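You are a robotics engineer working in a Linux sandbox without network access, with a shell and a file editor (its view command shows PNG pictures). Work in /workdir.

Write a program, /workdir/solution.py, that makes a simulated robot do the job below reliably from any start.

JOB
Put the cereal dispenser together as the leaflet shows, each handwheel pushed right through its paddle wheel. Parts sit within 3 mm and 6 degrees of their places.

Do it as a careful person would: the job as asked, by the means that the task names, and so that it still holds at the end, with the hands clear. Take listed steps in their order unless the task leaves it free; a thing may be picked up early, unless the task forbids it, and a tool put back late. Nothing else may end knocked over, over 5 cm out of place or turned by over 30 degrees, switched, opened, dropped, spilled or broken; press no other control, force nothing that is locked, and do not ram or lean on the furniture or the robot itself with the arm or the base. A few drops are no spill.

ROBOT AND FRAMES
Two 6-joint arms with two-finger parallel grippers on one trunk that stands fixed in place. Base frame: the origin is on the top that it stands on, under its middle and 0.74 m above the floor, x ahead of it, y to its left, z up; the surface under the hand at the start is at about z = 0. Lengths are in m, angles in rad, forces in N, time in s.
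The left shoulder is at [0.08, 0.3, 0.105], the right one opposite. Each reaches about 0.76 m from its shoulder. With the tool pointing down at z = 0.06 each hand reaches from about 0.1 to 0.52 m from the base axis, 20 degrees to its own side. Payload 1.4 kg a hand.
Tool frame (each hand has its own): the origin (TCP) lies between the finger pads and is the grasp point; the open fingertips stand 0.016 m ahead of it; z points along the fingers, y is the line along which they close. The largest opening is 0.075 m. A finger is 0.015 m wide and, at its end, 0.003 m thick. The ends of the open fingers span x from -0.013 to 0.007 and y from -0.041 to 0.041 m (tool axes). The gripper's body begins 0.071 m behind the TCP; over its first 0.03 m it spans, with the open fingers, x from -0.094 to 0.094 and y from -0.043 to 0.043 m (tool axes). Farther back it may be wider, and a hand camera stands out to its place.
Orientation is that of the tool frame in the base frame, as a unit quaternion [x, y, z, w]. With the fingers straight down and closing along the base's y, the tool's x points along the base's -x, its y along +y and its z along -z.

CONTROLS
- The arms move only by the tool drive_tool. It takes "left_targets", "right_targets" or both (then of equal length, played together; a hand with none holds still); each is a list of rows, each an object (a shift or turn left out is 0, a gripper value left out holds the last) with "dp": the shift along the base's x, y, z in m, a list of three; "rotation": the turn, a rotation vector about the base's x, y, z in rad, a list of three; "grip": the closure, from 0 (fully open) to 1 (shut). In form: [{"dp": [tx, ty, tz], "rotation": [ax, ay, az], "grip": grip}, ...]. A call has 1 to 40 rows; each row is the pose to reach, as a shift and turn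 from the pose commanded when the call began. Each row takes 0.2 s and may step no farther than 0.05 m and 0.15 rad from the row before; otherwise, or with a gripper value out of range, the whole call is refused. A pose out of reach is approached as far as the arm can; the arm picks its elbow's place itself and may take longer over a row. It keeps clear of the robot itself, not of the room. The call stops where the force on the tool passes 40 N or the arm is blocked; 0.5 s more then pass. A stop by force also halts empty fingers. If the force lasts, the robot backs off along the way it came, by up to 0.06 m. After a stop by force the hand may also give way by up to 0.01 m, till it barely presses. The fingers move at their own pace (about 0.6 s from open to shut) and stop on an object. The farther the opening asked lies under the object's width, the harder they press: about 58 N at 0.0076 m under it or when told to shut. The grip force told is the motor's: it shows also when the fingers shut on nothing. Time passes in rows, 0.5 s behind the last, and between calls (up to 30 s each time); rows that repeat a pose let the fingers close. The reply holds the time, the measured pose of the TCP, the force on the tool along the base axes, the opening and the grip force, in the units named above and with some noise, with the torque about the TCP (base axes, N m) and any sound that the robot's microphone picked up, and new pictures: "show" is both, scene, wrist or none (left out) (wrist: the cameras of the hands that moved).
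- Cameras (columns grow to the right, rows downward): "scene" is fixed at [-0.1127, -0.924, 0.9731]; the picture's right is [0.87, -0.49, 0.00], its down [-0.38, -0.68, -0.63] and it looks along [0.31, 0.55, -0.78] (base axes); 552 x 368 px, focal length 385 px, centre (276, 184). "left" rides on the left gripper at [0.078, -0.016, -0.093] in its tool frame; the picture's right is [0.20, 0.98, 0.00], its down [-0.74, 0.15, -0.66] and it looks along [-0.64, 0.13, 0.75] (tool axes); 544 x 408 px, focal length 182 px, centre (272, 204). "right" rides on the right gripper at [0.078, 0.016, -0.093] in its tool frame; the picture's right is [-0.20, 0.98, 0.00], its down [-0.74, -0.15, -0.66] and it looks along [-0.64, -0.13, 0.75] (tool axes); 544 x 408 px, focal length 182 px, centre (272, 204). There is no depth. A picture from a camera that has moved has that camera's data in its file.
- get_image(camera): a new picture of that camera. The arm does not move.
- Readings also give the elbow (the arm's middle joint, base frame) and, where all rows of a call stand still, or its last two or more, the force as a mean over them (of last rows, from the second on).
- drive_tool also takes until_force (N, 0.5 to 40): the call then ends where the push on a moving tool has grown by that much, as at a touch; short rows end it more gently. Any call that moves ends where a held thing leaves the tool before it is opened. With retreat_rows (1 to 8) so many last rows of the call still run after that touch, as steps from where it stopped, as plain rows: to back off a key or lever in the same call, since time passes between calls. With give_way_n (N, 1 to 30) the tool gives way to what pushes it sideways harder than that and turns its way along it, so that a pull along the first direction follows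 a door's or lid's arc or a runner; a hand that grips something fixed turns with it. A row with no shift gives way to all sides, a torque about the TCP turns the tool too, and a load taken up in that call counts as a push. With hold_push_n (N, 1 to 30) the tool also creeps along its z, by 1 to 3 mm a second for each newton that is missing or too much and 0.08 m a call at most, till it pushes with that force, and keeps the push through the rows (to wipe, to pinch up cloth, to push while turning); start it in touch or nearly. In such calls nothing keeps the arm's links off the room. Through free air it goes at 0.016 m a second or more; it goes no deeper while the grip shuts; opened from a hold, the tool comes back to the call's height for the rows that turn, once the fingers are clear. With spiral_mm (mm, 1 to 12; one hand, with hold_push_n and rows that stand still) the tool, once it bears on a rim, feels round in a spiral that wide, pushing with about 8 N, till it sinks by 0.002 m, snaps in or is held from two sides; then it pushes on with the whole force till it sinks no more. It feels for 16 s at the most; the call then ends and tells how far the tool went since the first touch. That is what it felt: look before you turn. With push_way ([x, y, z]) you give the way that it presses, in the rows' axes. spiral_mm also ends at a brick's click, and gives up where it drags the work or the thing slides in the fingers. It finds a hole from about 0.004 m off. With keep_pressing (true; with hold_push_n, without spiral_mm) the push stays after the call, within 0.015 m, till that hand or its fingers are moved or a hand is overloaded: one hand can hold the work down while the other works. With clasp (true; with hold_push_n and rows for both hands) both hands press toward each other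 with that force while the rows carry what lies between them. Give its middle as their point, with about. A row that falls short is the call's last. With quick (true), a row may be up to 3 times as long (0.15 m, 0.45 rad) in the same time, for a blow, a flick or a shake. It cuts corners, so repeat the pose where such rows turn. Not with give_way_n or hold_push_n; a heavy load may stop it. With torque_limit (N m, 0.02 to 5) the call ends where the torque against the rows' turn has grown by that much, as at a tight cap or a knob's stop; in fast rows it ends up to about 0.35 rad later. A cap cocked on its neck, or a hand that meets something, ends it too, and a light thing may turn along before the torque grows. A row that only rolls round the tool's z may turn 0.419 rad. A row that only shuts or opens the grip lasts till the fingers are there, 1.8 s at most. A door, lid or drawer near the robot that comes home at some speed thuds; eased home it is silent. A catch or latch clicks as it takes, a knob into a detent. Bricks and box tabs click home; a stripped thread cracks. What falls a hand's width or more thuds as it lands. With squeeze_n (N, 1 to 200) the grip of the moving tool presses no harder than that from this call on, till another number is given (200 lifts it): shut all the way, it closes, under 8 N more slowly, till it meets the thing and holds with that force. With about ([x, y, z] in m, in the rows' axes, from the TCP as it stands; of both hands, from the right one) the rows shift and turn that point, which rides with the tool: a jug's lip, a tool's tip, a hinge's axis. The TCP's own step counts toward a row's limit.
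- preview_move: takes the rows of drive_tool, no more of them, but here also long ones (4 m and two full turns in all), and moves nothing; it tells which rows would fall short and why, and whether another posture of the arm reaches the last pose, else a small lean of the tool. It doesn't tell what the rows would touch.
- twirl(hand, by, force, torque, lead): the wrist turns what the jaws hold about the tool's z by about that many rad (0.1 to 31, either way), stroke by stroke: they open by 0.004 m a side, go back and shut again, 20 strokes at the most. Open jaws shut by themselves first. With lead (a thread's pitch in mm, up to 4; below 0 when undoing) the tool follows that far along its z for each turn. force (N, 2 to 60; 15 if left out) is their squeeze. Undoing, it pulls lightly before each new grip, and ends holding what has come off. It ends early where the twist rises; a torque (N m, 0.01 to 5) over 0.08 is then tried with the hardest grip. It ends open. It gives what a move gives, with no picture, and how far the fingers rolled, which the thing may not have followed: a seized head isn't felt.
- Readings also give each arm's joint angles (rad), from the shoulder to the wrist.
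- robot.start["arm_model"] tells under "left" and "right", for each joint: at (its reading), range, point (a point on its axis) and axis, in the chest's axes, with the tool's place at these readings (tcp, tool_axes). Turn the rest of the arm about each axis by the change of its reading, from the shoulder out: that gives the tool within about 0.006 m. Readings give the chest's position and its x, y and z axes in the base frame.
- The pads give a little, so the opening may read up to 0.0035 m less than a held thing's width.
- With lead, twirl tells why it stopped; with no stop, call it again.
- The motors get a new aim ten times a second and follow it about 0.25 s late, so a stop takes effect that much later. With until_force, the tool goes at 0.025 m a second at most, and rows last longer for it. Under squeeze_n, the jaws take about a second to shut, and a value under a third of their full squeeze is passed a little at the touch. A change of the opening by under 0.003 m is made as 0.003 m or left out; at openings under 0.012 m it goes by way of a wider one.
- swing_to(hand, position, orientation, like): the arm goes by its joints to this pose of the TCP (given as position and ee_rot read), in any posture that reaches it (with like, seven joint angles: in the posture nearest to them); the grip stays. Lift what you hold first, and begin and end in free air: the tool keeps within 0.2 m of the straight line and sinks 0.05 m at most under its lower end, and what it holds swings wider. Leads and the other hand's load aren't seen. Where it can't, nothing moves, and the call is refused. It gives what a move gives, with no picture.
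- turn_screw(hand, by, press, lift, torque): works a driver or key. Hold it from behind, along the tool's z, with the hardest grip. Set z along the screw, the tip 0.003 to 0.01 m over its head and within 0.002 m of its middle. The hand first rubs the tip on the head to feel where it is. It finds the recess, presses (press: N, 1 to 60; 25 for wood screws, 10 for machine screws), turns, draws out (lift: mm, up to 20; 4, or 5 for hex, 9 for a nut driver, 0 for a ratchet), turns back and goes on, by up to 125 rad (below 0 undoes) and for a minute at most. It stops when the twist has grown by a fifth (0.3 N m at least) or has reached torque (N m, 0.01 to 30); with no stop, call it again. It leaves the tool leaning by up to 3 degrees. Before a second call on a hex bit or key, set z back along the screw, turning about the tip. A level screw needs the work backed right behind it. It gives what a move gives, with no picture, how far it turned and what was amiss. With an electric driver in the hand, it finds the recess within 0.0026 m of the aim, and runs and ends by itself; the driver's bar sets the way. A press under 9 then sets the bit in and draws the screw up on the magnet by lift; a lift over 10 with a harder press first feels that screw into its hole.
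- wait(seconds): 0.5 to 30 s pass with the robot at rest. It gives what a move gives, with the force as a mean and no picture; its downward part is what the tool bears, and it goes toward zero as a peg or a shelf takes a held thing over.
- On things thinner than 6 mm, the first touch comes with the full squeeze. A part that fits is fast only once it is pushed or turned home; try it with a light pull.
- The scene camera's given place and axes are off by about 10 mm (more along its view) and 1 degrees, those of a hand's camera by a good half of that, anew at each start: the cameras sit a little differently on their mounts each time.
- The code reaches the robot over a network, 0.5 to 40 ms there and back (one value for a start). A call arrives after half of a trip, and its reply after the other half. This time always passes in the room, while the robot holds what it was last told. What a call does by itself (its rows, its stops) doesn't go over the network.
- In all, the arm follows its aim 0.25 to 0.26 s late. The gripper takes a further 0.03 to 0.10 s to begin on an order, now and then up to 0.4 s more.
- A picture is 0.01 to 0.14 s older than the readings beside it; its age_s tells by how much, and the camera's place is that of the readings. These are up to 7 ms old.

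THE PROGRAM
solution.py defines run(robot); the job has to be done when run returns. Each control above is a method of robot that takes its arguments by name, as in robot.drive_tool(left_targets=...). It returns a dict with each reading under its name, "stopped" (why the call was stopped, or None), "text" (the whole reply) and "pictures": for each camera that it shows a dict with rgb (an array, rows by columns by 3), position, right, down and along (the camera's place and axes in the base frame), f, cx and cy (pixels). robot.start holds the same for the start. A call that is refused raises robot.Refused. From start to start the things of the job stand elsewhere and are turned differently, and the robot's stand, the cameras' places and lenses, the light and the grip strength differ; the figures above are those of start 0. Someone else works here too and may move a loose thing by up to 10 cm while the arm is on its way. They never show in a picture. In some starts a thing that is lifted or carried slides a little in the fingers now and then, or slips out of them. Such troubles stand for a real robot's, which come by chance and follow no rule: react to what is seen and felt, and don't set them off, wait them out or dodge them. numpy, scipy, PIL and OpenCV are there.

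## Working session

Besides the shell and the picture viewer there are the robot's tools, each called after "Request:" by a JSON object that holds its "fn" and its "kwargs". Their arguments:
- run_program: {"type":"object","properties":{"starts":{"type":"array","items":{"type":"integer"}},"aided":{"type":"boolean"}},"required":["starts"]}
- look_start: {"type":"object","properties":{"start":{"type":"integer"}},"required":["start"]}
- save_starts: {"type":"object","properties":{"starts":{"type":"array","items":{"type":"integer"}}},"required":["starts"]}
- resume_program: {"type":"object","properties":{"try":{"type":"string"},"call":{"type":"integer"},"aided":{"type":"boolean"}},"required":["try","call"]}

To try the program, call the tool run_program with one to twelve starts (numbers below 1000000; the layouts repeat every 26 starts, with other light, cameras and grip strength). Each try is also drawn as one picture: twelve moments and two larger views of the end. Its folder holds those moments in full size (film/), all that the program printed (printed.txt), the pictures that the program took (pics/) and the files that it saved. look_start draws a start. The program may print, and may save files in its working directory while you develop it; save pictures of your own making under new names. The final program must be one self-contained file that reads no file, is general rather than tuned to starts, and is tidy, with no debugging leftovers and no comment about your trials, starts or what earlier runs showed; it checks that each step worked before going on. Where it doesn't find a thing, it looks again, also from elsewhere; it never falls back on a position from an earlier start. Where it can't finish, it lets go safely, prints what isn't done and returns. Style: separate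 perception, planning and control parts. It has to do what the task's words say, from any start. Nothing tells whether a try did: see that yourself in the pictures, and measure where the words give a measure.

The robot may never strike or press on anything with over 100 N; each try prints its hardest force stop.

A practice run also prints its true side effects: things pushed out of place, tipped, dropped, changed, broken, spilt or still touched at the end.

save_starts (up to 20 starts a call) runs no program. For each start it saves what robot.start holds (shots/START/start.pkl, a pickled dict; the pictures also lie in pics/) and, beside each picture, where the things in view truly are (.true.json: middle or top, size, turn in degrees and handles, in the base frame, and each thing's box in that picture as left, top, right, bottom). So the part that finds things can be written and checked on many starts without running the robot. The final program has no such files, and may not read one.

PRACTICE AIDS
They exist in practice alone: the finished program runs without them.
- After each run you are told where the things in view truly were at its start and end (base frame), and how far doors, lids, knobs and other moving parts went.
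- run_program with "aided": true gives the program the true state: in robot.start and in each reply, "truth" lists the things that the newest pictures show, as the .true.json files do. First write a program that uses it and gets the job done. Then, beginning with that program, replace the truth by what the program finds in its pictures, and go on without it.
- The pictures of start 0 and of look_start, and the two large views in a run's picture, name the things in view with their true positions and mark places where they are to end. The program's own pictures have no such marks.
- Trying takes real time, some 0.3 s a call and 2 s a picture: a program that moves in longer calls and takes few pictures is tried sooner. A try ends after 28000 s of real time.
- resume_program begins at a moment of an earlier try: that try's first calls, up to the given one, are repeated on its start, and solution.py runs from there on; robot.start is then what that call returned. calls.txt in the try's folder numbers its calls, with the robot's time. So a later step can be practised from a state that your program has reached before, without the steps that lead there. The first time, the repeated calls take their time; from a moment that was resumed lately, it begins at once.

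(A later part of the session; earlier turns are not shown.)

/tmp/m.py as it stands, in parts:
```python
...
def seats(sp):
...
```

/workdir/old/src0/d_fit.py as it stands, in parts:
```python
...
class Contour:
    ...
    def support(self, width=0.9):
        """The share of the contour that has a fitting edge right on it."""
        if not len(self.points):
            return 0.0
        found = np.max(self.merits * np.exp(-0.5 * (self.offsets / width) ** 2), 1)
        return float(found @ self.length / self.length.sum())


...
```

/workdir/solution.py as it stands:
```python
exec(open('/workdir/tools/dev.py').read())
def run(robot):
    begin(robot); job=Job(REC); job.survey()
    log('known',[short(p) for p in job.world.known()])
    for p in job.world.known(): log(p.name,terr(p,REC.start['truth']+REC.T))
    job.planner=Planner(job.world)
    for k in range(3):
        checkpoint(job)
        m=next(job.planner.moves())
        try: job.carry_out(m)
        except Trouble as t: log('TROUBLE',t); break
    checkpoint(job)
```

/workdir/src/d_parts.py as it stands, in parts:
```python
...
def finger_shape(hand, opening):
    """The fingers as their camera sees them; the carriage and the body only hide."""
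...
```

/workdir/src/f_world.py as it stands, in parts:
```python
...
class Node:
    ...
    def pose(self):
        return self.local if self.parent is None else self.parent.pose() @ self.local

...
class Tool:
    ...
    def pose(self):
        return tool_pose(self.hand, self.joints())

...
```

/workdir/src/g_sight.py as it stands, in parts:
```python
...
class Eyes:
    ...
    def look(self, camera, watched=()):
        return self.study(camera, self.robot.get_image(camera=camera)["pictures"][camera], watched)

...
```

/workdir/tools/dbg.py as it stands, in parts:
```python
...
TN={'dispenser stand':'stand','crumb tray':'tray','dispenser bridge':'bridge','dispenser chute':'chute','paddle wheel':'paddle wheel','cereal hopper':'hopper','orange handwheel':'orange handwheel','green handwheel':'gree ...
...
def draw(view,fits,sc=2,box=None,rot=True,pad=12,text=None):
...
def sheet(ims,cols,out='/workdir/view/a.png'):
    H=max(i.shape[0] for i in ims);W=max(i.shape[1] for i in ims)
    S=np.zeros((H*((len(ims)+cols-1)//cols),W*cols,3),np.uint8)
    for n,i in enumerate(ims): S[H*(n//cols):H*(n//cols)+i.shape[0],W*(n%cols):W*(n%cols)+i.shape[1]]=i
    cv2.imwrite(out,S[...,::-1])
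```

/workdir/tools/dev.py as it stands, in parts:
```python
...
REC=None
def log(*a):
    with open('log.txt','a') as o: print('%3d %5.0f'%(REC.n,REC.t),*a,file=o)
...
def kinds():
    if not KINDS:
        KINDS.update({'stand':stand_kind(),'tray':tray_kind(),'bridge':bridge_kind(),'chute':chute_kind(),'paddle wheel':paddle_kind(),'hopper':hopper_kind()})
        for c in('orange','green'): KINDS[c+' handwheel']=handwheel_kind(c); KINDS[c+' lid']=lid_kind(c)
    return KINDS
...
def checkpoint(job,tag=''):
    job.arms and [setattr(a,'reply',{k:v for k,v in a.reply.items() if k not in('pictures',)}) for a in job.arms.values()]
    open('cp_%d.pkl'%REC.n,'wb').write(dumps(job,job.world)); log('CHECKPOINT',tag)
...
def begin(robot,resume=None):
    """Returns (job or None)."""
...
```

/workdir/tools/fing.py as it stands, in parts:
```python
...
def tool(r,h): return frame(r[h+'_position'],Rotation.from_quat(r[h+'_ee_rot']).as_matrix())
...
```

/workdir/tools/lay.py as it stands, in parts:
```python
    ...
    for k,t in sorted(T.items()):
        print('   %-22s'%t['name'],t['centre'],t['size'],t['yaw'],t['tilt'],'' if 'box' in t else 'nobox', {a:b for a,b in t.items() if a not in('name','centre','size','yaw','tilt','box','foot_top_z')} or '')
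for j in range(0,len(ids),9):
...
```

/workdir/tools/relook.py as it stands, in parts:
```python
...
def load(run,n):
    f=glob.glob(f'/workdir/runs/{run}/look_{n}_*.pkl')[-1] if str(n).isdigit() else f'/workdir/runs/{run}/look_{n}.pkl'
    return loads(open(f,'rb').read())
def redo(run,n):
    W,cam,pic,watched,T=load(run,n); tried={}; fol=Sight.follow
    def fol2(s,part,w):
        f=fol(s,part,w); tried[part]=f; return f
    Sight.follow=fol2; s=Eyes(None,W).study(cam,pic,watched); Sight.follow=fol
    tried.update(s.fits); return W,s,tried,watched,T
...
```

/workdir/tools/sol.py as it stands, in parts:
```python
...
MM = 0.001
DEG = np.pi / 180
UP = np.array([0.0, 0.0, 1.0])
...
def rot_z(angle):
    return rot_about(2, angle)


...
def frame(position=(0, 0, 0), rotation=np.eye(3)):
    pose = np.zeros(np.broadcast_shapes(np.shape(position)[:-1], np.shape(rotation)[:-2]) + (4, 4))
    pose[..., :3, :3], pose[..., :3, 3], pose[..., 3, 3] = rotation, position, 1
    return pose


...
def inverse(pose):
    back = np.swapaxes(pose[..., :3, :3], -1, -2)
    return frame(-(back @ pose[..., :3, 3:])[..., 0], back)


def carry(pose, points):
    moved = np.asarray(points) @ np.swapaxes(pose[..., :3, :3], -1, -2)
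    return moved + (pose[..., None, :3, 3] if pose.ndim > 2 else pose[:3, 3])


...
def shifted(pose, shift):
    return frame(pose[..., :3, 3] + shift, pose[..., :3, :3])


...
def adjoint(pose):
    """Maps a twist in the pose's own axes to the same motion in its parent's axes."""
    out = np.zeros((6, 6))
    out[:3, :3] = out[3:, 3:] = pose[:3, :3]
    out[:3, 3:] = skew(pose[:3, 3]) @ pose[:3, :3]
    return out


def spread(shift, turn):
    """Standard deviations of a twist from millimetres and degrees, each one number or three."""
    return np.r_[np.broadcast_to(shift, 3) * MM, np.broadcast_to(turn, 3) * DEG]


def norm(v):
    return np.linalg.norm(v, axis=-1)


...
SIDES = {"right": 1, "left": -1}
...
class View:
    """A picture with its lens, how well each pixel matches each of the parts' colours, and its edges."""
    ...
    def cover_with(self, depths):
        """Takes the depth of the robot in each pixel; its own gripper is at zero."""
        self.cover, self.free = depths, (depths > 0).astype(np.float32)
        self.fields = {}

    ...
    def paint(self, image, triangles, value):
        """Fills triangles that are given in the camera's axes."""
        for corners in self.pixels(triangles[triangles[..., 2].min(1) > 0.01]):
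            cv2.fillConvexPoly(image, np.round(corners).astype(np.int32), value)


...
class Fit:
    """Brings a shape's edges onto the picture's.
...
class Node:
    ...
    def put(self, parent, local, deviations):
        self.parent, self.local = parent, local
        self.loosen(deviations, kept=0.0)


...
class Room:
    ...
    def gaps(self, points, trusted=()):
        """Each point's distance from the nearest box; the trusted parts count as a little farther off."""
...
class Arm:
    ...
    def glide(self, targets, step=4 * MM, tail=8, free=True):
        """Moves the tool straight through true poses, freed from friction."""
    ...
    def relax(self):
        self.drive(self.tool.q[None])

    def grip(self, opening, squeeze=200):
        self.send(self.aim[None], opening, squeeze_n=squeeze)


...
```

View /workdir/view/a.png

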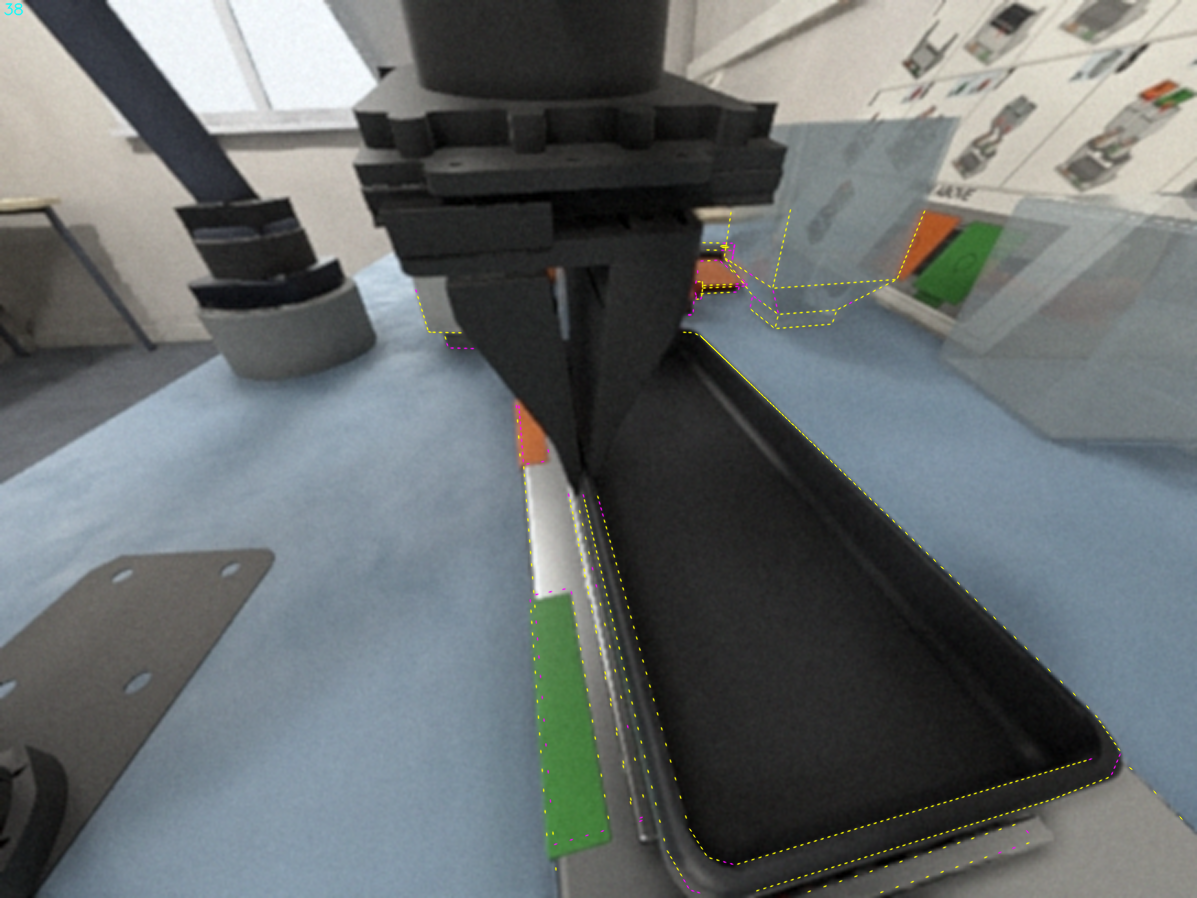

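```bash
cd /workdir; export OMP_NUM_THREADS=1 OPENBLAS_NUM_THREADS=1
cat > tools/views.py <<'E'
"""Collect close views of a part from the old logs with a first fit: views(name) -> [(view, pose_in_cam, tag)]"""
exec(open('/workdir/tools/dev.py').read())
RN={v:k for k,v in TN.items()}
def raw_views(name,maxd=0.3):
    out=[]
    for run in ('005_start0','007_start9','007_start12','008_start0','008_start7','008_start12','008_start17'):
        L=pickle.load(open(f'/workdir/runs/{run}/log.pkl','rb')); gaps={'left':.075,'right':.075}
        for k,e in enumerate(L):
            r=e[1] if isinstance(e,tuple) else e
            if not isinstance(r,dict): continue
            for h in gaps: gaps[h]=r.get(h+'_finger_gap',gaps[h])
            for n,p in (r.get('pictures') or {}).items():
                if n=='scene': continue
                axes=np.c_[p['right'],p['down'],p['along']]; told=frame(p['position'],Rotation.from_matrix(axes).as_matrix())
                for t in r.get('truth',[]):
                    if TN.get(t['name'])==name:
                        c=carry(inverse(told),np.array(t['centre']))
                        if c[2]>0 and norm(c)<maxd and abs(c[0]/c[2])<1.2 and abs(c[1]/c[2])<0.95: out.append((p,n,gaps[n],t,f'{run[:3]}s{run[9:]}:{k}'))
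    return out
MOUNT={h:frame((0.078,0.016*s,-0.093),Rotation.from_matrix(np.c_[(-0.2*s,.98,0),(-.74,-.15*s,-.66),(-.64,-.13*s,.75)]).as_matrix()) for h,s in SIDES.items()}
def masked(p,n,gap):
    v=View(p); f=Fit(v,finger_shape(n,gap),inverse(MOUNT[n]),np.diag(spread(6,1.2)**2),[])
    g=np.zeros(v.cover.shape,np.uint8); v.paint(g,carry(f.pose,finger_shape(n,gap).triangles),1)
    d=np.full(v.cover.shape,9,np.float32); d[cv2.dilate(g,np.ones((5,5),np.uint8))>0]=0; v.cover_with(d); return v
def first_fit(kind,p,n,gap,t):
    v=masked(p,n,gap); P=inverse(v.told_pose)@frame((*t['centre'][:2],0),rot_z(t['yaw']*DEG))@kind.lies[0]
    A=adjoint(inverse(P)); best=None
    for k in range(2):
        D=A@np.diag(spread(7,2.5)**2)@A.T+np.diag(spread(1,1)**2)
        f=Fit(v,kind.shape,P,D/(1+8*k),[]); P=f.pose
        if best is None or f.support>best.support: best=f
    return v,best
if __name__=='__main__':
    name=sys.argv[1]; kind=kinds()[name]; res=[]
    for p,n,gap,t,tag in raw_views(name,float(sys.argv[2])):
        v,f=first_fit(kind,p,n,gap,t); res.append((v,f,tag))
    res.sort(key=lambda r:-r[1].size*r[1].support)
    print([(t,round(f.support,2),int(f.size)) for v,f,t in res])
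    pick=[int(i) for i in sys.argv[3].split(',')]
    sheet([draw(v,[f],int(sys.argv[4]),'fit',text=t) for v,f,t in [res[i] for i in pick]],2)
E
python3 tools/views.py stand 0.3 0,1,2,3 640
```

```text
[('008s17:14', np.float64(0.5), 806), ('008s0:14', np.float64(0.46), 860), ('007s12:28', np.float64(0.43), 916), ('008s12:14', np.float64(0.44), 887), ('007s9:25', np.float64(0.5), 768), ('008s12:12', np.float64(0.44), 803), ('007s12:27', np.float64(0.5), 646), ('007s9:26', np.float64(0.48), 665), ('007s9:24', np.float64(0.48), 639), ('007s12:26', np.float64(0.44), 696), ('008s0:12', np.float64(0.45), 645), ('005s0:38', np.float64(0.52), 553), ('007s12:20', np.float64(0.48), 572), ('008s7:12', np.float64(0.45), 595), ('008s12:10', np.float64(0.44), 592), ('008s17:12', np.float64(0.5), 483), ('007s12:19', np.float64(0.44), 532), ('007s9:19', np.float64(0.49), 465), ('008s7:10', np.float64(0.49), 462), ('007s9:17', np.float64(0.44), 476), ('008s0:16', np.float64(0.47), 429), ('007s12:22', np.float64(0.38), 532), ('008s17:16', np.float64(0.51), 392), ('005s0:28', np.float64(0.41), 456), ('005s0:30', np.float64(0.44), 341)]
```

View /workdir/view/a.png

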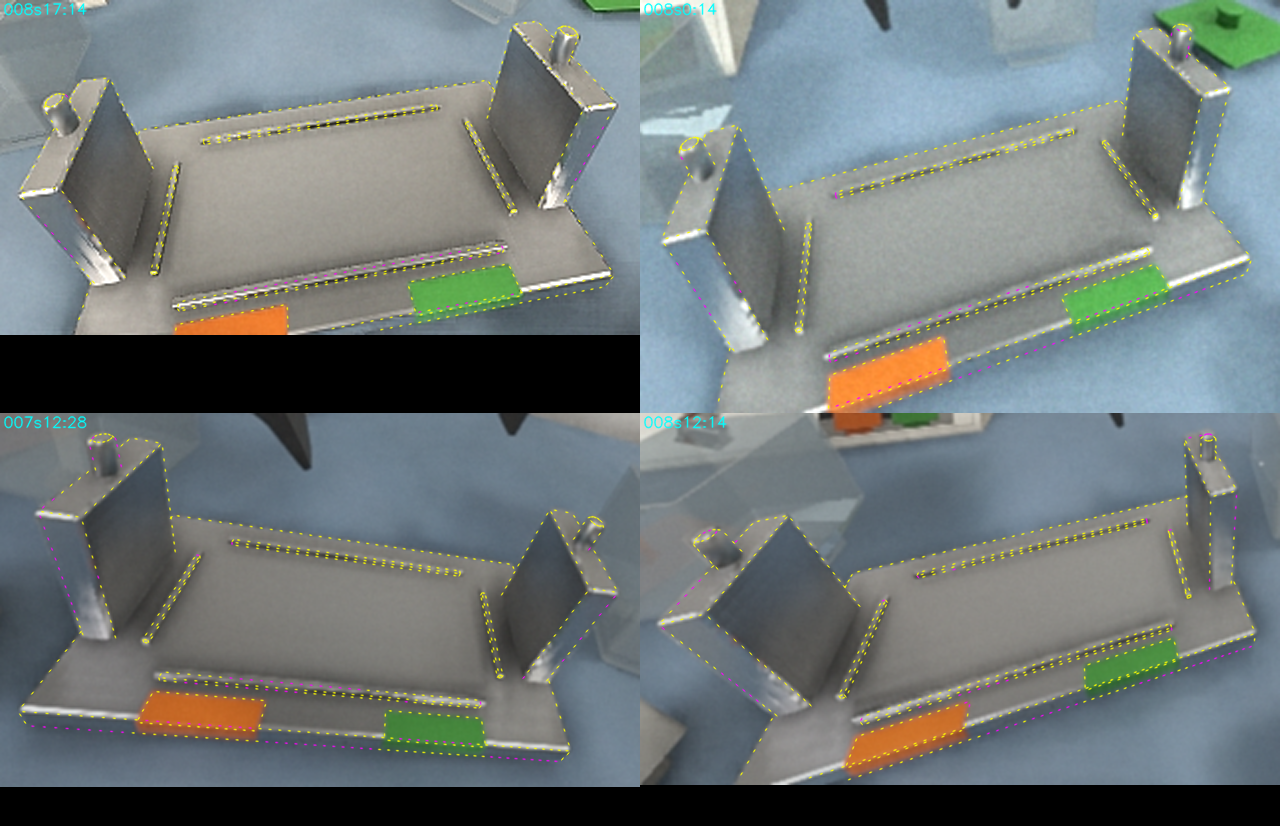

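```bash
cd /workdir; export OMP_NUM_THREADS=1 OPENBLAS_NUM_THREADS=1
cat > /tmp/z.py <<'E'
exec(open('/workdir/tools/relook.py').read().split("if __name__=='__main__':\n    run")[0])
ims=[]
for n in (28,40):
    W,s,tried,watched,T=redo('012_start1',n)
    ims.append(draw(s.view,[],3.2,(20,0,320,170)))
    if n==40: ims.append(draw(s.view,[tried[p] for p in watched],3.2,(20,0,320,170)))
sheet(ims,1)
E
python3 /tmp/z.py
```

```text
(no output)
```

View /workdir/view/a.png

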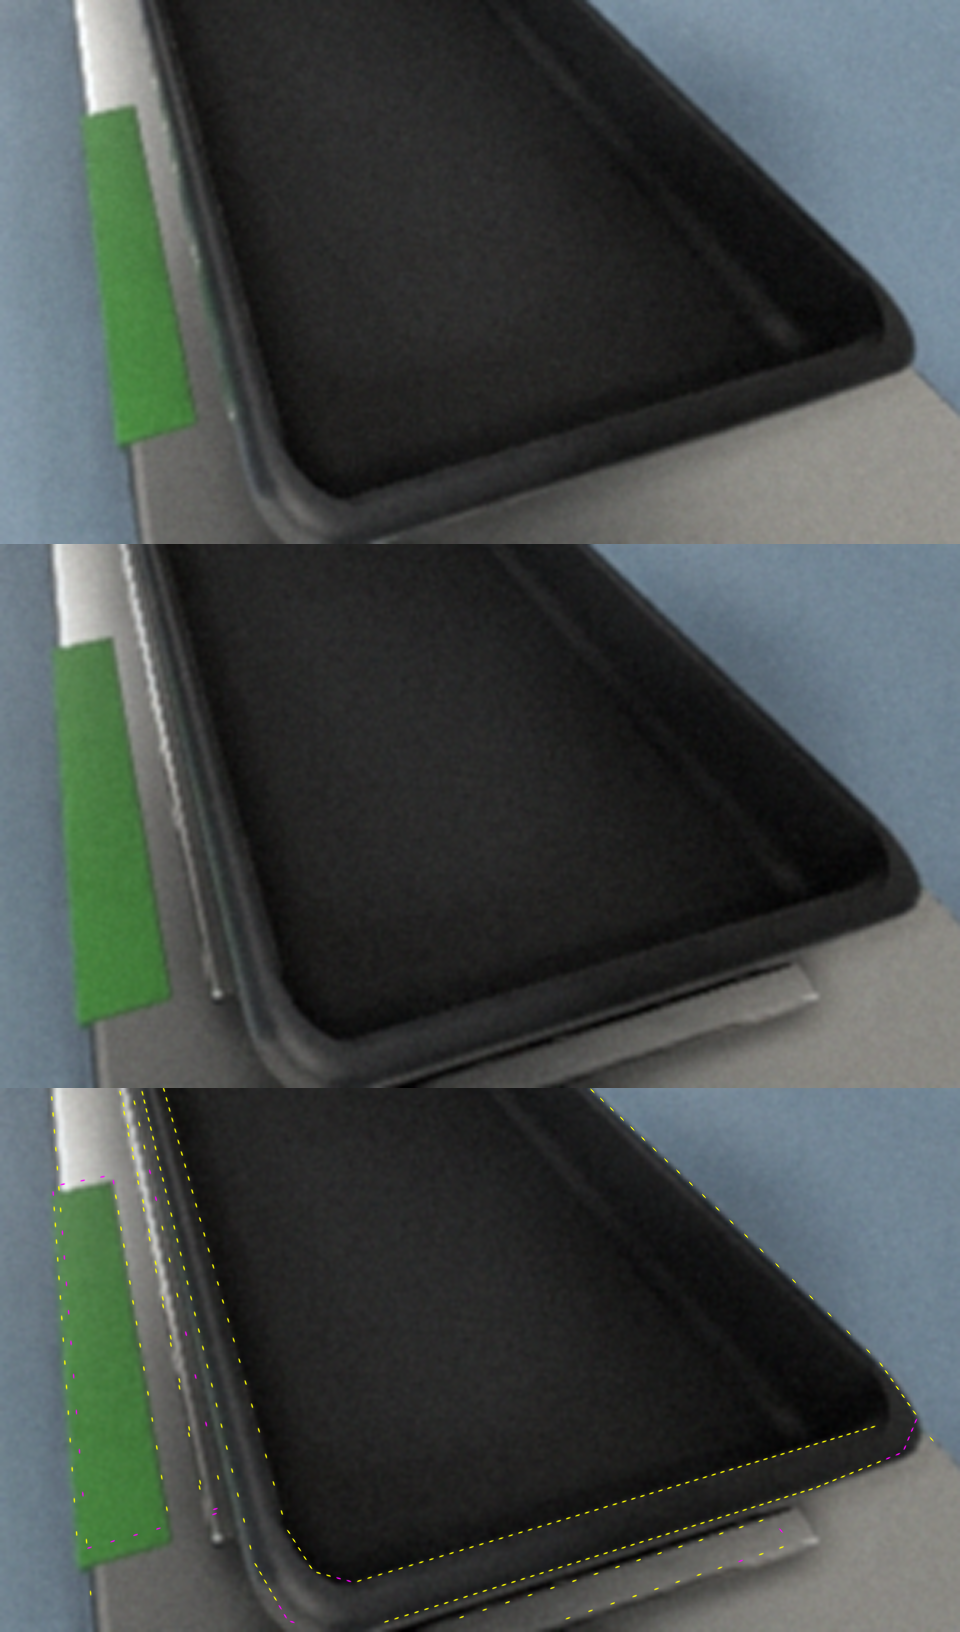

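```bash
cd /workdir; export OMP_NUM_THREADS=1 OPENBLAS_NUM_THREADS=1
cat > solution.py <<'E'
exec(open('/workdir/tools/dev.py').read())
def run(robot):
    job=begin(robot,('012_start1',40)); arm=job.arms['right']; seat=job.planner.seats[0]; part=seat.part
    def tr(n):
        log([(t['name'],t['centre'],t['yaw'],t['tilt'],t['foot_top_z']) for t in REC.T if n in t['name']])
    arm.glide([shifted(arm.tool.pose(),-0.012*UP)],step=2*MM,free=False); job.eyes.look('right'); tr('tray')
    arm.relax(); arm.grip(0.016); job.eyes.look('right'); tr('tray')
    part.put(seat.support.part,seat.local,spread(2,2))
    arm.glide([shifted(arm.tool.pose(),0.03*UP)],step=6*MM,tail=2,free=False); job.eyes.look('right',[part]); tr('tray')
    log(part.local[:3,3]/MM)
    checkpoint(job)
E
```

```text
(no output)
```

Request:
{"fn": "resume_program", "kwargs": {"try": "012_start1", "call": 40, "aided": true}}

```text
start 1: the program ran to its end; ended at 85 s after 7 calls; force stops 0; side effects: none; picture: runs/013_start1/film.png
truly, at the start (base frame, m): dispenser stand middle [0.255, -0.199, 0.065], turned -81.0 degrees; crumb tray middle [0.265, -0.661, 0.01], turned -3.0 degrees; dispenser bridge middle [0.281, 0.29, 0.006], turned -19.0 degrees; dispenser chute middle [0.133, 0.01, 0.033], turned -100.0 degrees; paddle wheel middle [0.296, 0.053, 0.019], turned -99.0 degrees; orange handwheel middle [0.217, 0.162, 0.017], turned -90.0 degrees; cereal hopper middle [0.394, 0.025, 0.065], turned -87.0 degrees; orange hopper lid middle [0.33, 0.142, 0.016], turned -90.0 degrees; dispenser chute middle [0.166, -0.41, 0.033], turned -77.0 degrees; paddle wheel middle [0.135, -0.484, 0.019], turned -95.0 degrees; green handwheel middle [0.217, -0.562, 0.017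], turned -90.0 degrees; cereal hopper middle [0.431, -0.319, 0.065], turned -114.0 degrees; green hopper lid middle [0.403, -0.465, 0.016], turned -101.0 degrees; dispenser leaflet middle [0.584, 0.126, 0.133], turned -93.0 degrees
truly, at the end (base frame, m): dispenser stand middle [0.255, -0.199, 0.065], turned -81.0 degrees; crumb tray middle [0.255, -0.2, 0.029], turned 99.0 degrees; dispenser bridge middle [0.281, 0.29, 0.006], turned -19.0 degrees; dispenser chute middle [0.133, 0.01, 0.033], turned -100.0 degrees; orange handwheel middle [0.217, 0.162, 0.017], turned -90.0 degrees; cereal hopper middle [0.394, 0.025, 0.065], turned -87.0 degrees; orange hopper lid middle [0.33, 0.142, 0.016], turned -90.0 degrees; dispenser chute middle [0.166, -0.41, 0.033], turned -77.0 degrees; paddle wheel middle [0.135, -0.484, 0.019], turned -95.0 degrees; green handwheel middle [0.217, -0.562, 0.017], turned -90.0 degrees; cereal hopper middle [0.491, -0.141, 0.048], turned -97.0 degrees; green hopper lid middle [0.403, -0.465, 0.016], turned -101.0 degrees
```

```bash
cd /workdir; cat $(ls -d runs/* | tail -1)/log.txt | cut -c1-220
```

```text
 41    80   glide err [ 0.82  1.03 11.46] [ 0.44 -0.64 -0.01] F [-0.1, -0.6, 12.6]
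 42    80  look right 0.4s 
 42    80 [('crumb tray', [0.254, -0.2, 0.031], 99.0, 0, [0.021, 0.042])]
 44    82   grip (0.016,) 0.0164 0.0
 45    82  look right 0.6s 
 45    82 [('crumb tray', [0.255, -0.2, 0.029], 99.0, 1, [0.016, 0.041])]
 46    85   glide err [ 3.54  1.06 -0.2 ] [ 0.27 -0.65 -0.31] F [-0.1, 0.9, -0.4]
 47    85  look right 0.5s  tr 0.58/287
 47    85 [('crumb tray', [0.255, -0.2, 0.029], 99.0, 1, [0.016, 0.041])]
 47    85 [ 3.02 -2.55 22.22]
 47    85 CHECKPOINT 
```

```bash
cd /workdir && wc -l src/*.py tools/*.py && ls runs | tail -5 && cat solution.py
```

```text
   125 src/a_math.py
    97 src/b_shape.py
   100 src/c_arm.py
   183 src/d_parts.py
   277 src/e_fit.py
   173 src/f_world.py
   206 src/g_sight.py
   157 src/j_room.py
   275 src/k_plan.py
    97 src/m_control.py
   179 src/p_job.py
    55 tools/ba.py
     3 tools/build.py
    33 tools/dbg.py
    92 tools/dev.py
    67 tools/dims.py
    67 tools/fing.py
    18 tools/kin0.py
    21 tools/lay.py
    86 tools/lib0.py
    52 tools/meas.py
    20 tools/mont.py
    39 tools/plansim.py
    21 tools/relook.py
  1869 tools/sol.py
    40 tools/views.py
    12 tools/zoom.py
  4364 total
010_start17
011_start17
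011_start2
012_start1
013_start1
exec(open('/workdir/tools/dev.py').read())
def run(robot):
    job=begin(robot,('012_start1',40)); arm=job.arms['right']; seat=job.planner.seats[0]; part=seat.part
    def tr(n):
        log([(t['name'],t['centre'],t['yaw'],t['tilt'],t['foot_top_z']) for t in REC.T if n in t['name']])
    arm.glide([shifted(arm.tool.pose(),-0.012*UP)],step=2*MM,free=False); job.eyes.look('right'); tr('tray')
    arm.relax(); arm.grip(0.016); job.eyes.look('right'); tr('tray')
    part.put(seat.support.part,seat.local,spread(2,2))
    arm.glide([shifted(arm.tool.pose(),0.03*UP)],step=6*MM,tail=2,free=False); job.eyes.look('right',[part]); tr('tray')
    log(part.local[:3,3]/MM)
    checkpoint(job)
```

```bash
cd /workdir && cat src/a_math.py src/b_shape.py
```

```text
"""Assembles the cereal dispenser in the leaflet's order."""
import cv2
import numpy as np
from scipy.sparse import csr_matrix
from scipy.sparse.csgraph import dijkstra
from scipy.spatial.transform import Rotation

# ======================================================================================
# Geometry (poses are 4 x 4 matrices; most functions also take stacks of them)
# ======================================================================================

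MM = 0.001
DEG = np.pi / 180
UP = np.array([0.0, 0.0, 1.0])


def rot_about(axis, angle):
    i, j = (axis + 1) % 3, (axis + 2) % 3
    out = np.zeros(np.shape(angle) + (3, 3))
    out[..., axis, axis] = 1
    out[..., i, i] = out[..., j, j] = np.cos(angle)
    out[..., j, i] = np.sin(angle)
    out[..., i, j] = -out[..., j, i]
    return out


def rot_x(angle):
    return rot_about(0, angle)


def rot_y(angle):
    return rot_about(1, angle)


def rot_z(angle):
    return rot_about(2, angle)


def rot_exp(vector):
    return cv2.Rodrigues(np.asarray(vector, float))[0]


def rot_log(matrix):
    return Rotation.from_matrix(matrix).as_rotvec()


def frame(position=(0, 0, 0), rotation=np.eye(3)):
    pose = np.zeros(np.broadcast_shapes(np.shape(position)[:-1], np.shape(rotation)[:-2]) + (4, 4))
    pose[..., :3, :3], pose[..., :3, 3], pose[..., 3, 3] = rotation, position, 1
    return pose


def at(x=0.0, y=0.0, z=0.0, rotation=np.eye(3)):
    """A pose from millimetres."""
    return frame(np.array([x, y, z]) * MM, rotation)


def turned(rotation):
    return frame(rotation=rotation)


def inverse(pose):
    back = np.swapaxes(pose[..., :3, :3], -1, -2)
    return frame(-(back @ pose[..., :3, 3:])[..., 0], back)


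def carry(pose, points):
    moved = np.asarray(points) @ np.swapaxes(pose[..., :3, :3], -1, -2)
    return moved + (pose[..., None, :3, 3] if pose.ndim > 2 else pose[:3, 3])


def nudged(pose, twist):
    """The pose shifted and turned in its own axes."""
    return pose @ frame(twist[:3], rot_exp(twist[3:]))


def offset(start, end):
    """The twist, in the axes of start, that takes start to end."""
    step = inverse(start) @ end
    return np.concatenate([step[..., :3, 3], rot_log(step[..., :3, :3])], -1)


def shifted(pose, shift):
    return frame(pose[..., :3, 3] + shift, pose[..., :3, :3])


def blend(start, end, share):
    return nudged(start, share * offset(start, end))


def skew(v):
    return np.array([[0, -v[2], v[1]], [v[2], 0, -v[0]], [-v[1], v[0], 0]])


def adjoint(pose):
    """Maps a twist in the pose's own axes to the same motion in its parent's axes."""
    out = np.zeros((6, 6))
    out[:3, :3] = out[3:, 3:] = pose[:3, :3]
    out[:3, 3:] = skew(pose[:3, 3]) @ pose[:3, :3]
    return out


def spread(shift, turn):
    """Standard deviations of a twist from millimetres and degrees, each one number or three."""
    return np.r_[np.broadcast_to(shift, 3) * MM, np.broadcast_to(turn, 3) * DEG]


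def norm(v):
    return np.linalg.norm(v, axis=-1)


def unit(v):
    return v / np.maximum(norm(v), 1e-12)[..., None]


def ramp(values, low, high):
    return np.clip((values - low) / (high - low), 0, 1)


def apart(a, b):
    return norm(a[..., :3, 3] - b[..., :3, 3])


def angle_between(a, b):
    return np.arccos(np.clip((np.sum(a[..., :3, :3] * b[..., :3, :3], (-1, -2)) - 1) / 2, -1, 1))


# ======================================================================================
# Shapes of the parts (millimetres in the calls, metres in the results)
# ======================================================================================

def square(half_x, half_y, corner=0.0):
    """Outline of a rectangle, counter-clockwise, with rounded corners if asked."""
    points = []
    for k, (sx, sy) in enumerate(((1, 1), (-1, 1), (-1, -1), (1, -1))):
        for a in (np.linspace(0, 90, 3) + 90 * k) * DEG if corner else [0.0]:
            points.append((sx * (half_x - corner) + corner * np.cos(a),
                           sy * (half_y - corner) + corner * np.sin(a)))
    return np.array(points)


def circle(radius, sides=20):
    a = np.arange(sides) * 2 * np.pi / sides
    return radius * 1.006 * np.c_[np.cos(a), np.sin(a)]


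ALONG_Y = turned(rot_x(-np.pi / 2))


class Shape:
    """Triangles that hide what lies behind them, edges to look for, and boxes to keep clear of."""

    def __init__(self, colour, clear=False):
        self.colour, self.clear = colour, clear
        self.triangles = np.zeros((0, 3, 3))
        self.edges = np.zeros((0, 4, 3))
        self.outline_only = np.zeros(0, bool)
        self.edge_colours = []
        self.boxes = []

    def add_edge(self, a, b, left, right, outline_only, colour):
        self.edges = np.concatenate([self.edges, [[a, b, left, right]]])
        self.outline_only = np.append(self.outline_only, outline_only)
        self.edge_colours.append(colour or self.colour)

    def loft(self, rings, pose=np.eye(4), caps=(-1, 1), round_sides=False, soft=(), unseen=(),
             solid=True, colour=None):
        """Skins a list of (outline, height).

        A cap is the z direction that the end face looks along, or 0 for none. Soft rings and round
        sides show only where they are the outline; unseen rings are never looked for.
        """
        loops = [carry(pose, np.c_[o, np.full(len(o), z)] * MM) for o, z in rings]
        count = len(loops[0])
        ahead = (np.arange(count) + 1) % count
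        bands = [unit(np.cross(hi[ahead] - lo, hi - lo[ahead])) for lo, hi in zip(loops, loops[1:])]
        ends = [np.tile(pose[:3, 2] * cap, (count, 1)) if cap else band
                for cap, band in zip(caps, (bands[0], bands[-1]))]
        faces = []
        for lo, hi, band in zip(loops, loops[1:], bands):
            for i, j in enumerate(ahead):
                faces += [(lo[i], lo[j], hi[j]), (lo[i], hi[j], hi[i])]
                self.add_edge(lo[j], hi[j], band[i], band[j], round_sides, colour)
        normals = [ends[0]] + bands + [ends[1]]
        for k, loop in enumerate(loops):
            if k not in unseen:
                for i, j in enumerate(ahead):
                    self.add_edge(loop[i], loop[j], normals[k][i], normals[k + 1][i], k in soft, colour)
        for cap, loop in zip(caps, (loops[0], loops[-1])):
            if cap and solid:
                faces += [(loop[0], loop[i], loop[i + 1])[::cap] for i in range(1, count - 1)]
        self.triangles = np.concatenate([self.triangles, faces])

    def block(self, half_x, half_y, low, high, pose=np.eye(4), **options):
        self.loft([(square(half_x, half_y), low), (square(half_x, half_y), high)], pose, **options)

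    def plate(self, half_x, half_y, z, pose=np.eye(4), facing=1):
        """A face without edges."""
        p = carry(pose, np.c_[square(half_x, half_y), np.full(4, z)] * MM)
        self.triangles = np.concatenate([self.triangles, [p[[0, 1, 2]][::facing], p[[0, 2, 3]][::facing]]])

    def mark(self, outline, pose, colour=None):
        """A line drawn on a face that looks along the pose's z."""
        loop = carry(pose, np.c_[outline, np.zeros(len(outline))] * MM)
        for a, b in zip(loop, np.roll(loop, -1, 0)):
            self.add_edge(a, b, pose[:3, 2], pose[:3, 2], False, colour or "any")

    def keep_clear(self, half_x, half_y, low, high, x=0.0, y=0.0):
        self.boxes.append(np.array([[x, y, (low + high) / 2], [half_x, half_y, (high - low) / 2]]) * MM)

    def keep_walls_clear(self, half_x, half_y, low, high):
        for side in (-1, 1):
            self.keep_clear(half_x, 1.5, low, high, y=side * (half_y - 1.5))
            self.keep_clear(1.5, half_y, low, high, x=side * (half_x - 1.5))

    def skin(self, spacing=26 * MM):
        """Points spread over the boxes."""
        points = []
        for centre, half in self.boxes:
            lines = [np.linspace(-h, h, int(2 * h / spacing) + 2) if h > 3 * MM else [0.0] for h in half]
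            points += list(centre + np.stack(np.meshgrid(*lines), -1).reshape(-1, 3))
        return np.array(points)[np.unique(np.round(np.array(points) / (9 * MM)), axis=0, return_index=True)[1]]
```

```bash
cd /workdir && cat src/d_parts.py
```

```text
# ======================================================================================
# The parts: how they look, lie and may be held
# ======================================================================================

def turns(rotate, count):
    return turned(rotate(np.arange(count) * 2 * np.pi / count))


class Grasp:
    """The tool's pose in a part's axes, with the width gripped and the opening to come in with."""

    def __init__(self, pose, width, opening, cost=0.0):
        self.pose, self.width, self.opening, self.cost = pose, width, opening, cost

    def release(self):
        return min(self.opening, self.width + 13 * MM)


def pinches(spot, depth, width, opening, leans, best_lean=0, cost=0.0):
    """Grasps that close along the spot's y, with the fingertips that far below it, at each lean."""
    tip = np.array([(6, 0, 16), (-3, 0, 16), (-11, 0, 11), (-29, 0, -11), (-65, 0, -51)])
    found = []
    for lean in leans:
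        rotation = rot_y(-lean * DEG) @ FINGERS_DOWN
        height = -depth - (tip @ rotation.T)[:, 2].min()
        back = -(rotation @ [-1, 0, 16 - min(depth / 2, 8)])[0]
        found.append(Grasp(spot @ at(back, 0, height, rotation), width * MM, opening * MM, cost + ((lean - best_lean) / 40) ** 2))
    return found


class Kind:
    """What alike parts share.

    Lies are the poses in which such a part rests on the table, and marks are spots of a known colour.
    The fingers may come at it slanted sideways by one of the slants; it then tips up as they close.
    """

    def __init__(self, shape, symmetries, lies, grasps, marks=None, slants=(0,), squeeze=200):
        self.shape, self.symmetries, self.lies, self.grasps = shape, symmetries, lies, grasps
        self.slants, self.squeeze, self.skin = np.array(slants) * DEG, squeeze, shape.skin()
        corners = shape.triangles.reshape(-1, 3)
        self.middle = (corners.min(0) + corners.max(0)) / 2
        self.radius = norm(corners - self.middle).max()
        self.marks = marks or [(shape.colour, self.middle)]


ACROSS = turned(rot_z(np.pi / 2))
WINDOW_X, PIN_X = 60, 128


def stand_kind():
    s = Shape("steel")
    s.block(139.5, 61.5, 0, 15)
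    s.keep_clear(140, 62, 0, 18)
    for side in (-1, 1):
        s.block(8.2, 28.4, 15, 109.5, at(side * PIN_X), caps=(0, 1), unseen=(0,))
        s.loft([(circle(4.8, 12), 109.5), (circle(4.8, 12), 128), (circle(3.5, 12), 130)], at(side * PIN_X),
               caps=(0, 1), round_sides=True, soft=(1,), unseen=(0,))
        s.block(88, 1.3, 15, 18, at(0, side * 43.7), caps=(0, 1))
        s.block(1.3, 28, 15, 18, at(side * 104.8), caps=(0, 1))
        s.mark(square(28, 6.3), at(side * WINDOW_X, -56.4, 15.6), "green" if side > 0 else "orange")
        s.keep_clear(8.5, 28.5, 18, 110, side * PIN_X)
        s.keep_clear(5, 5, 110, 130, side * PIN_X)
    grasps = [g for side in (-1, 1) for turn in turns(rot_z, 2)
              for g in pinches(at(side * PIN_X, 0, 109.5) @ ACROSS @ turn, 40, 16.4, 45, (-20, 0, 20))]
    marks = [("orange", np.array([-WINDOW_X, -56.4, 15.6]) * MM), ("green", np.array([WINDOW_X, -56.4, 15.6]) * MM)]
    return Kind(s, turns(rot_z, 1), [at()], grasps, marks)


def tray_kind():
    s = Shape("black")
    outer, inner = square(99.8, 40.1, 7.7), square(97.3, 37.6, 5.2)
    s.loft([(square(97, 37.2, 7.7), 0), (outer, 3.3), (outer, 18.5), (inner, 18.5), (inner, 2.5)],
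           round_sides=True, soft=(0, 1, 2, 3), unseen=(4,))
    s.keep_clear(100, 40, 0, 2.5)
    s.keep_walls_clear(100, 40, 2.5, 20)
    grasps = [g for turn in turns(rot_z, 2) for x in (0, -15, 15, -45, 45)
              for g in pinches(at(x, 38.8, 20) @ turn, 14, 2.5, 30, range(-40, 41, 10), 0, (x / 30) ** 2)]
    grasps += [g for turn in turns(rot_z, 2)
               for g in pinches(at(98.5, 0, 20) @ ACROSS @ turn, 14, 2.5, 30, range(-30, 41, 10), 0, 1.5)]
    return Kind(s, turns(rot_z, 2), [at()], grasps, slants=(0, -8, 8, -16, 16))


def bridge_kind():
    s = Shape("black")
    edge = [(-140, -22), (-96, -22), (-96, -36), (-24, -36), (-24, -18), (24, -18), (24, -36), (96, -36), (96, -22), (140, -22)]
    outline = np.array(edge + [(-x, -y) for x, y in edge])
    s.loft([(outline, -6), (outline, 6)], solid=False)
    for facing in (-1, 1):
        s.plate(24, 18, 6 * facing, facing=facing)
        for side in (-1, 1):
            s.plate(22, 22, 6 * facing, at(side * 118), facing)
            s.mark(circle(5.5, 12), at(side * PIN_X, 0, 6 * facing, rot_x((1 - facing) * np.pi / 2)))
            for bar in (-1, 1):
                s.plate(36, 6.9, 6 * facing, at(side * WINDOW_X, bar * 29.1), facing)
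                s.plate(6.9, 22.2, 6 * facing, at(side * WINDOW_X + bar * 29.1), facing)
    for side in (-1, 1):
        s.loft([(square(22.2, 22.2), 6), (square(22.2, 22.2), -6)], at(side * WINDOW_X), caps=(1, -1), solid=False)
        s.keep_clear(36, 36, -6, 6, side * WINDOW_X)
        s.keep_clear(22, 22, -6, 6, side * 118)
    s.keep_clear(24, 18, -6, 6)
    symmetries = np.concatenate([turns(rot_z, 2), turns(rot_z, 2) @ turned(rot_x(np.pi))])
    return Kind(s, symmetries, [at(z=6)], pinches(at(z=6), 10.5, 36, 58, range(-30, 31, 10), -10),
                slants=(0, -6, 6, -12, 12))


def chute_kind():
    s = Shape("white")
    outer, inner, spout, bore = square(29, 29, 3.7), square(25.9, 25.9, 0.5), square(20.4, 20.4, 1), square(17.5, 17.5, 0.5)
    s.loft([(spout, 0), (spout, 16), (outer, 16), (outer, 66), (inner, 66), (inner, 26), (bore, 16), (bore, 0)],
           caps=(0, 0), round_sides=True, unseen=(1, 5, 6))
    for side in (-1, 1):
        s.mark(circle(4.5, 12), at(0, side * 29, 51, rot_x(-side * np.pi / 2)))
    s.keep_walls_clear(29, 29, 16, 66)
    s.keep_clear(21, 21, 0, 16)
    grasps = [g for turn in turns(rot_z, 4)[:2] for g in pinches(at(z=66) @ turn, 22, 58, 75, range(-30, 41, 10), 5)]
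    return Kind(s, turns(rot_z, 2), [at()], grasps)


def paddle_kind():
    s = Shape("red")
    s.loft([(circle(7.3, 12), -25.3), (circle(7.3, 12), 25.3)], ALONG_Y, round_sides=True)
    for turn in turns(rot_z, 6):
        s.block(6.75, 1.1, -19.25, 19.25, ALONG_Y @ turn @ at(14.05))
    for side in (-1, 1):
        s.mark(circle(4.4, 12), at(0, side * 25.3, 0, rot_x(-side * np.pi / 2)))
    s.keep_clear(12, 25, -19, 19)
    s.keep_clear(21, 19, -3, 3)
    symmetries = np.concatenate([turns(rot_y, 6), turns(rot_y, 6) @ turned(rot_z(np.pi))])
    return Kind(s, symmetries, [at(z=18.7)], pinches(at(z=18.5) @ ACROSS, 11, 22.7, 40, range(-20, 31, 10), 0))


def handwheel_kind(colour):
    s = Shape(colour)
    s.loft([(circle(14.8), -42.5), (circle(17.3), -40), (circle(17.3), -23.7), (circle(14.8), -21.2)], ALONG_Y,
           round_sides=True, soft=(0, 1, 2, 3))
    s.loft([(circle(4.1, 12), -21.2), (circle(4.1, 12), 39.5), (circle(2.5, 12), 42.5)], ALONG_Y,
           round_sides=True, soft=(1, 2), unseen=(0,), colour="white")
    s.keep_clear(15, 11, -15, 15, 0, -32)
    s.keep_clear(4, 32, -4, 4, 0, 10.5)
    grasps = [g for turn in turns(rot_z, 2)
              for g in pinches(at(0, -34, 5) @ ACROSS @ turn, 11, 34.6, 56, range(-30, 51, 10), 0)]
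    return Kind(s, turns(rot_y, 24), [at(z=17.3)], grasps, [(colour, np.array([0, -32, 0]) * MM)])


def hopper_kind():
    s = Shape("haze", clear=True)
    s.loft([(square(24.4, 24.4), 0), (square(24.4, 24.4), 11.6), (square(46.6, 46.6), 39.3), (square(46.6, 46.6), 130),
            (square(45.3, 45.3), 130)], caps=(0, 0))
    s.keep_walls_clear(47.5, 47.5, 30, 130)
    s.keep_clear(28, 28, 0, 30)
    grasps = [g for turn in turns(rot_z, 2) for g in pinches(at(0, 46, 130) @ turn, 24, 2, 30, range(-50, 51, 10), 20)]
    return Kind(s, turns(rot_z, 4), [at()], grasps)


def lid_kind(colour):
    s = Shape(colour)
    s.block(43, 43, 0, 7, unseen=(1,))
    s.block(48.3, 48.3, 7, 9.4)
    s.loft([(circle(9.9), 9.4), (circle(9.9), 31)], caps=(0, 1), round_sides=True)
    s.keep_clear(48.5, 48.5, 0, 10)
    s.keep_clear(9, 9, 10, 32)
    grasps = [g for turn in turns(rot_z, 24)[:6] for g in pinches(at(z=31) @ turn, 18, 20, 48, range(-50, 51, 10), 20)]
    return Kind(s, turns(rot_z, 4), [at()], grasps, [(colour, np.array([0, 0, 11]) * MM)])


def finger_shape(hand, opening):
    """The fingers as their camera sees them; the carriage and the body only hide."""
    s, half = Shape("finger"), opening / MM / 2
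    for side in (-1, 1):
        root = -67 if side == -SIDES[hand] else -61.5
        rings = [(np.array([(6, 0.3), (6, thick), (6 - wide, thick), (6 - wide, hollow)]) + [0, half], z)
                 for z, wide, thick, hollow in ((root, 85, 23.3, 3.2), (-50.5, 71, 23.8, 3.2), (-10.6, 35.4, 7.3, 0.8),
                                                (11, 16.7, 3.3, 0), (16, 8.9, 2.4, -0.2))]
        s.loft([((ring * [1, side])[::side], z) for ring, z in rings], round_sides=True, soft=(4,), unseen=(0, 1, 2, 3))
    count = len(s.edges)
    s.block(8, 20, -80, -60.5, at(-2, -SIDES[hand] * (half - 17)))
    s.block(20, 14, -80, -60, at(-70, SIDES[hand] * (half + 10)))
    s.block(47, 49, -100, -70, at(-44))
    s.edges, s.outline_only = s.edges[:count], s.outline_only[:count]
    return s
```

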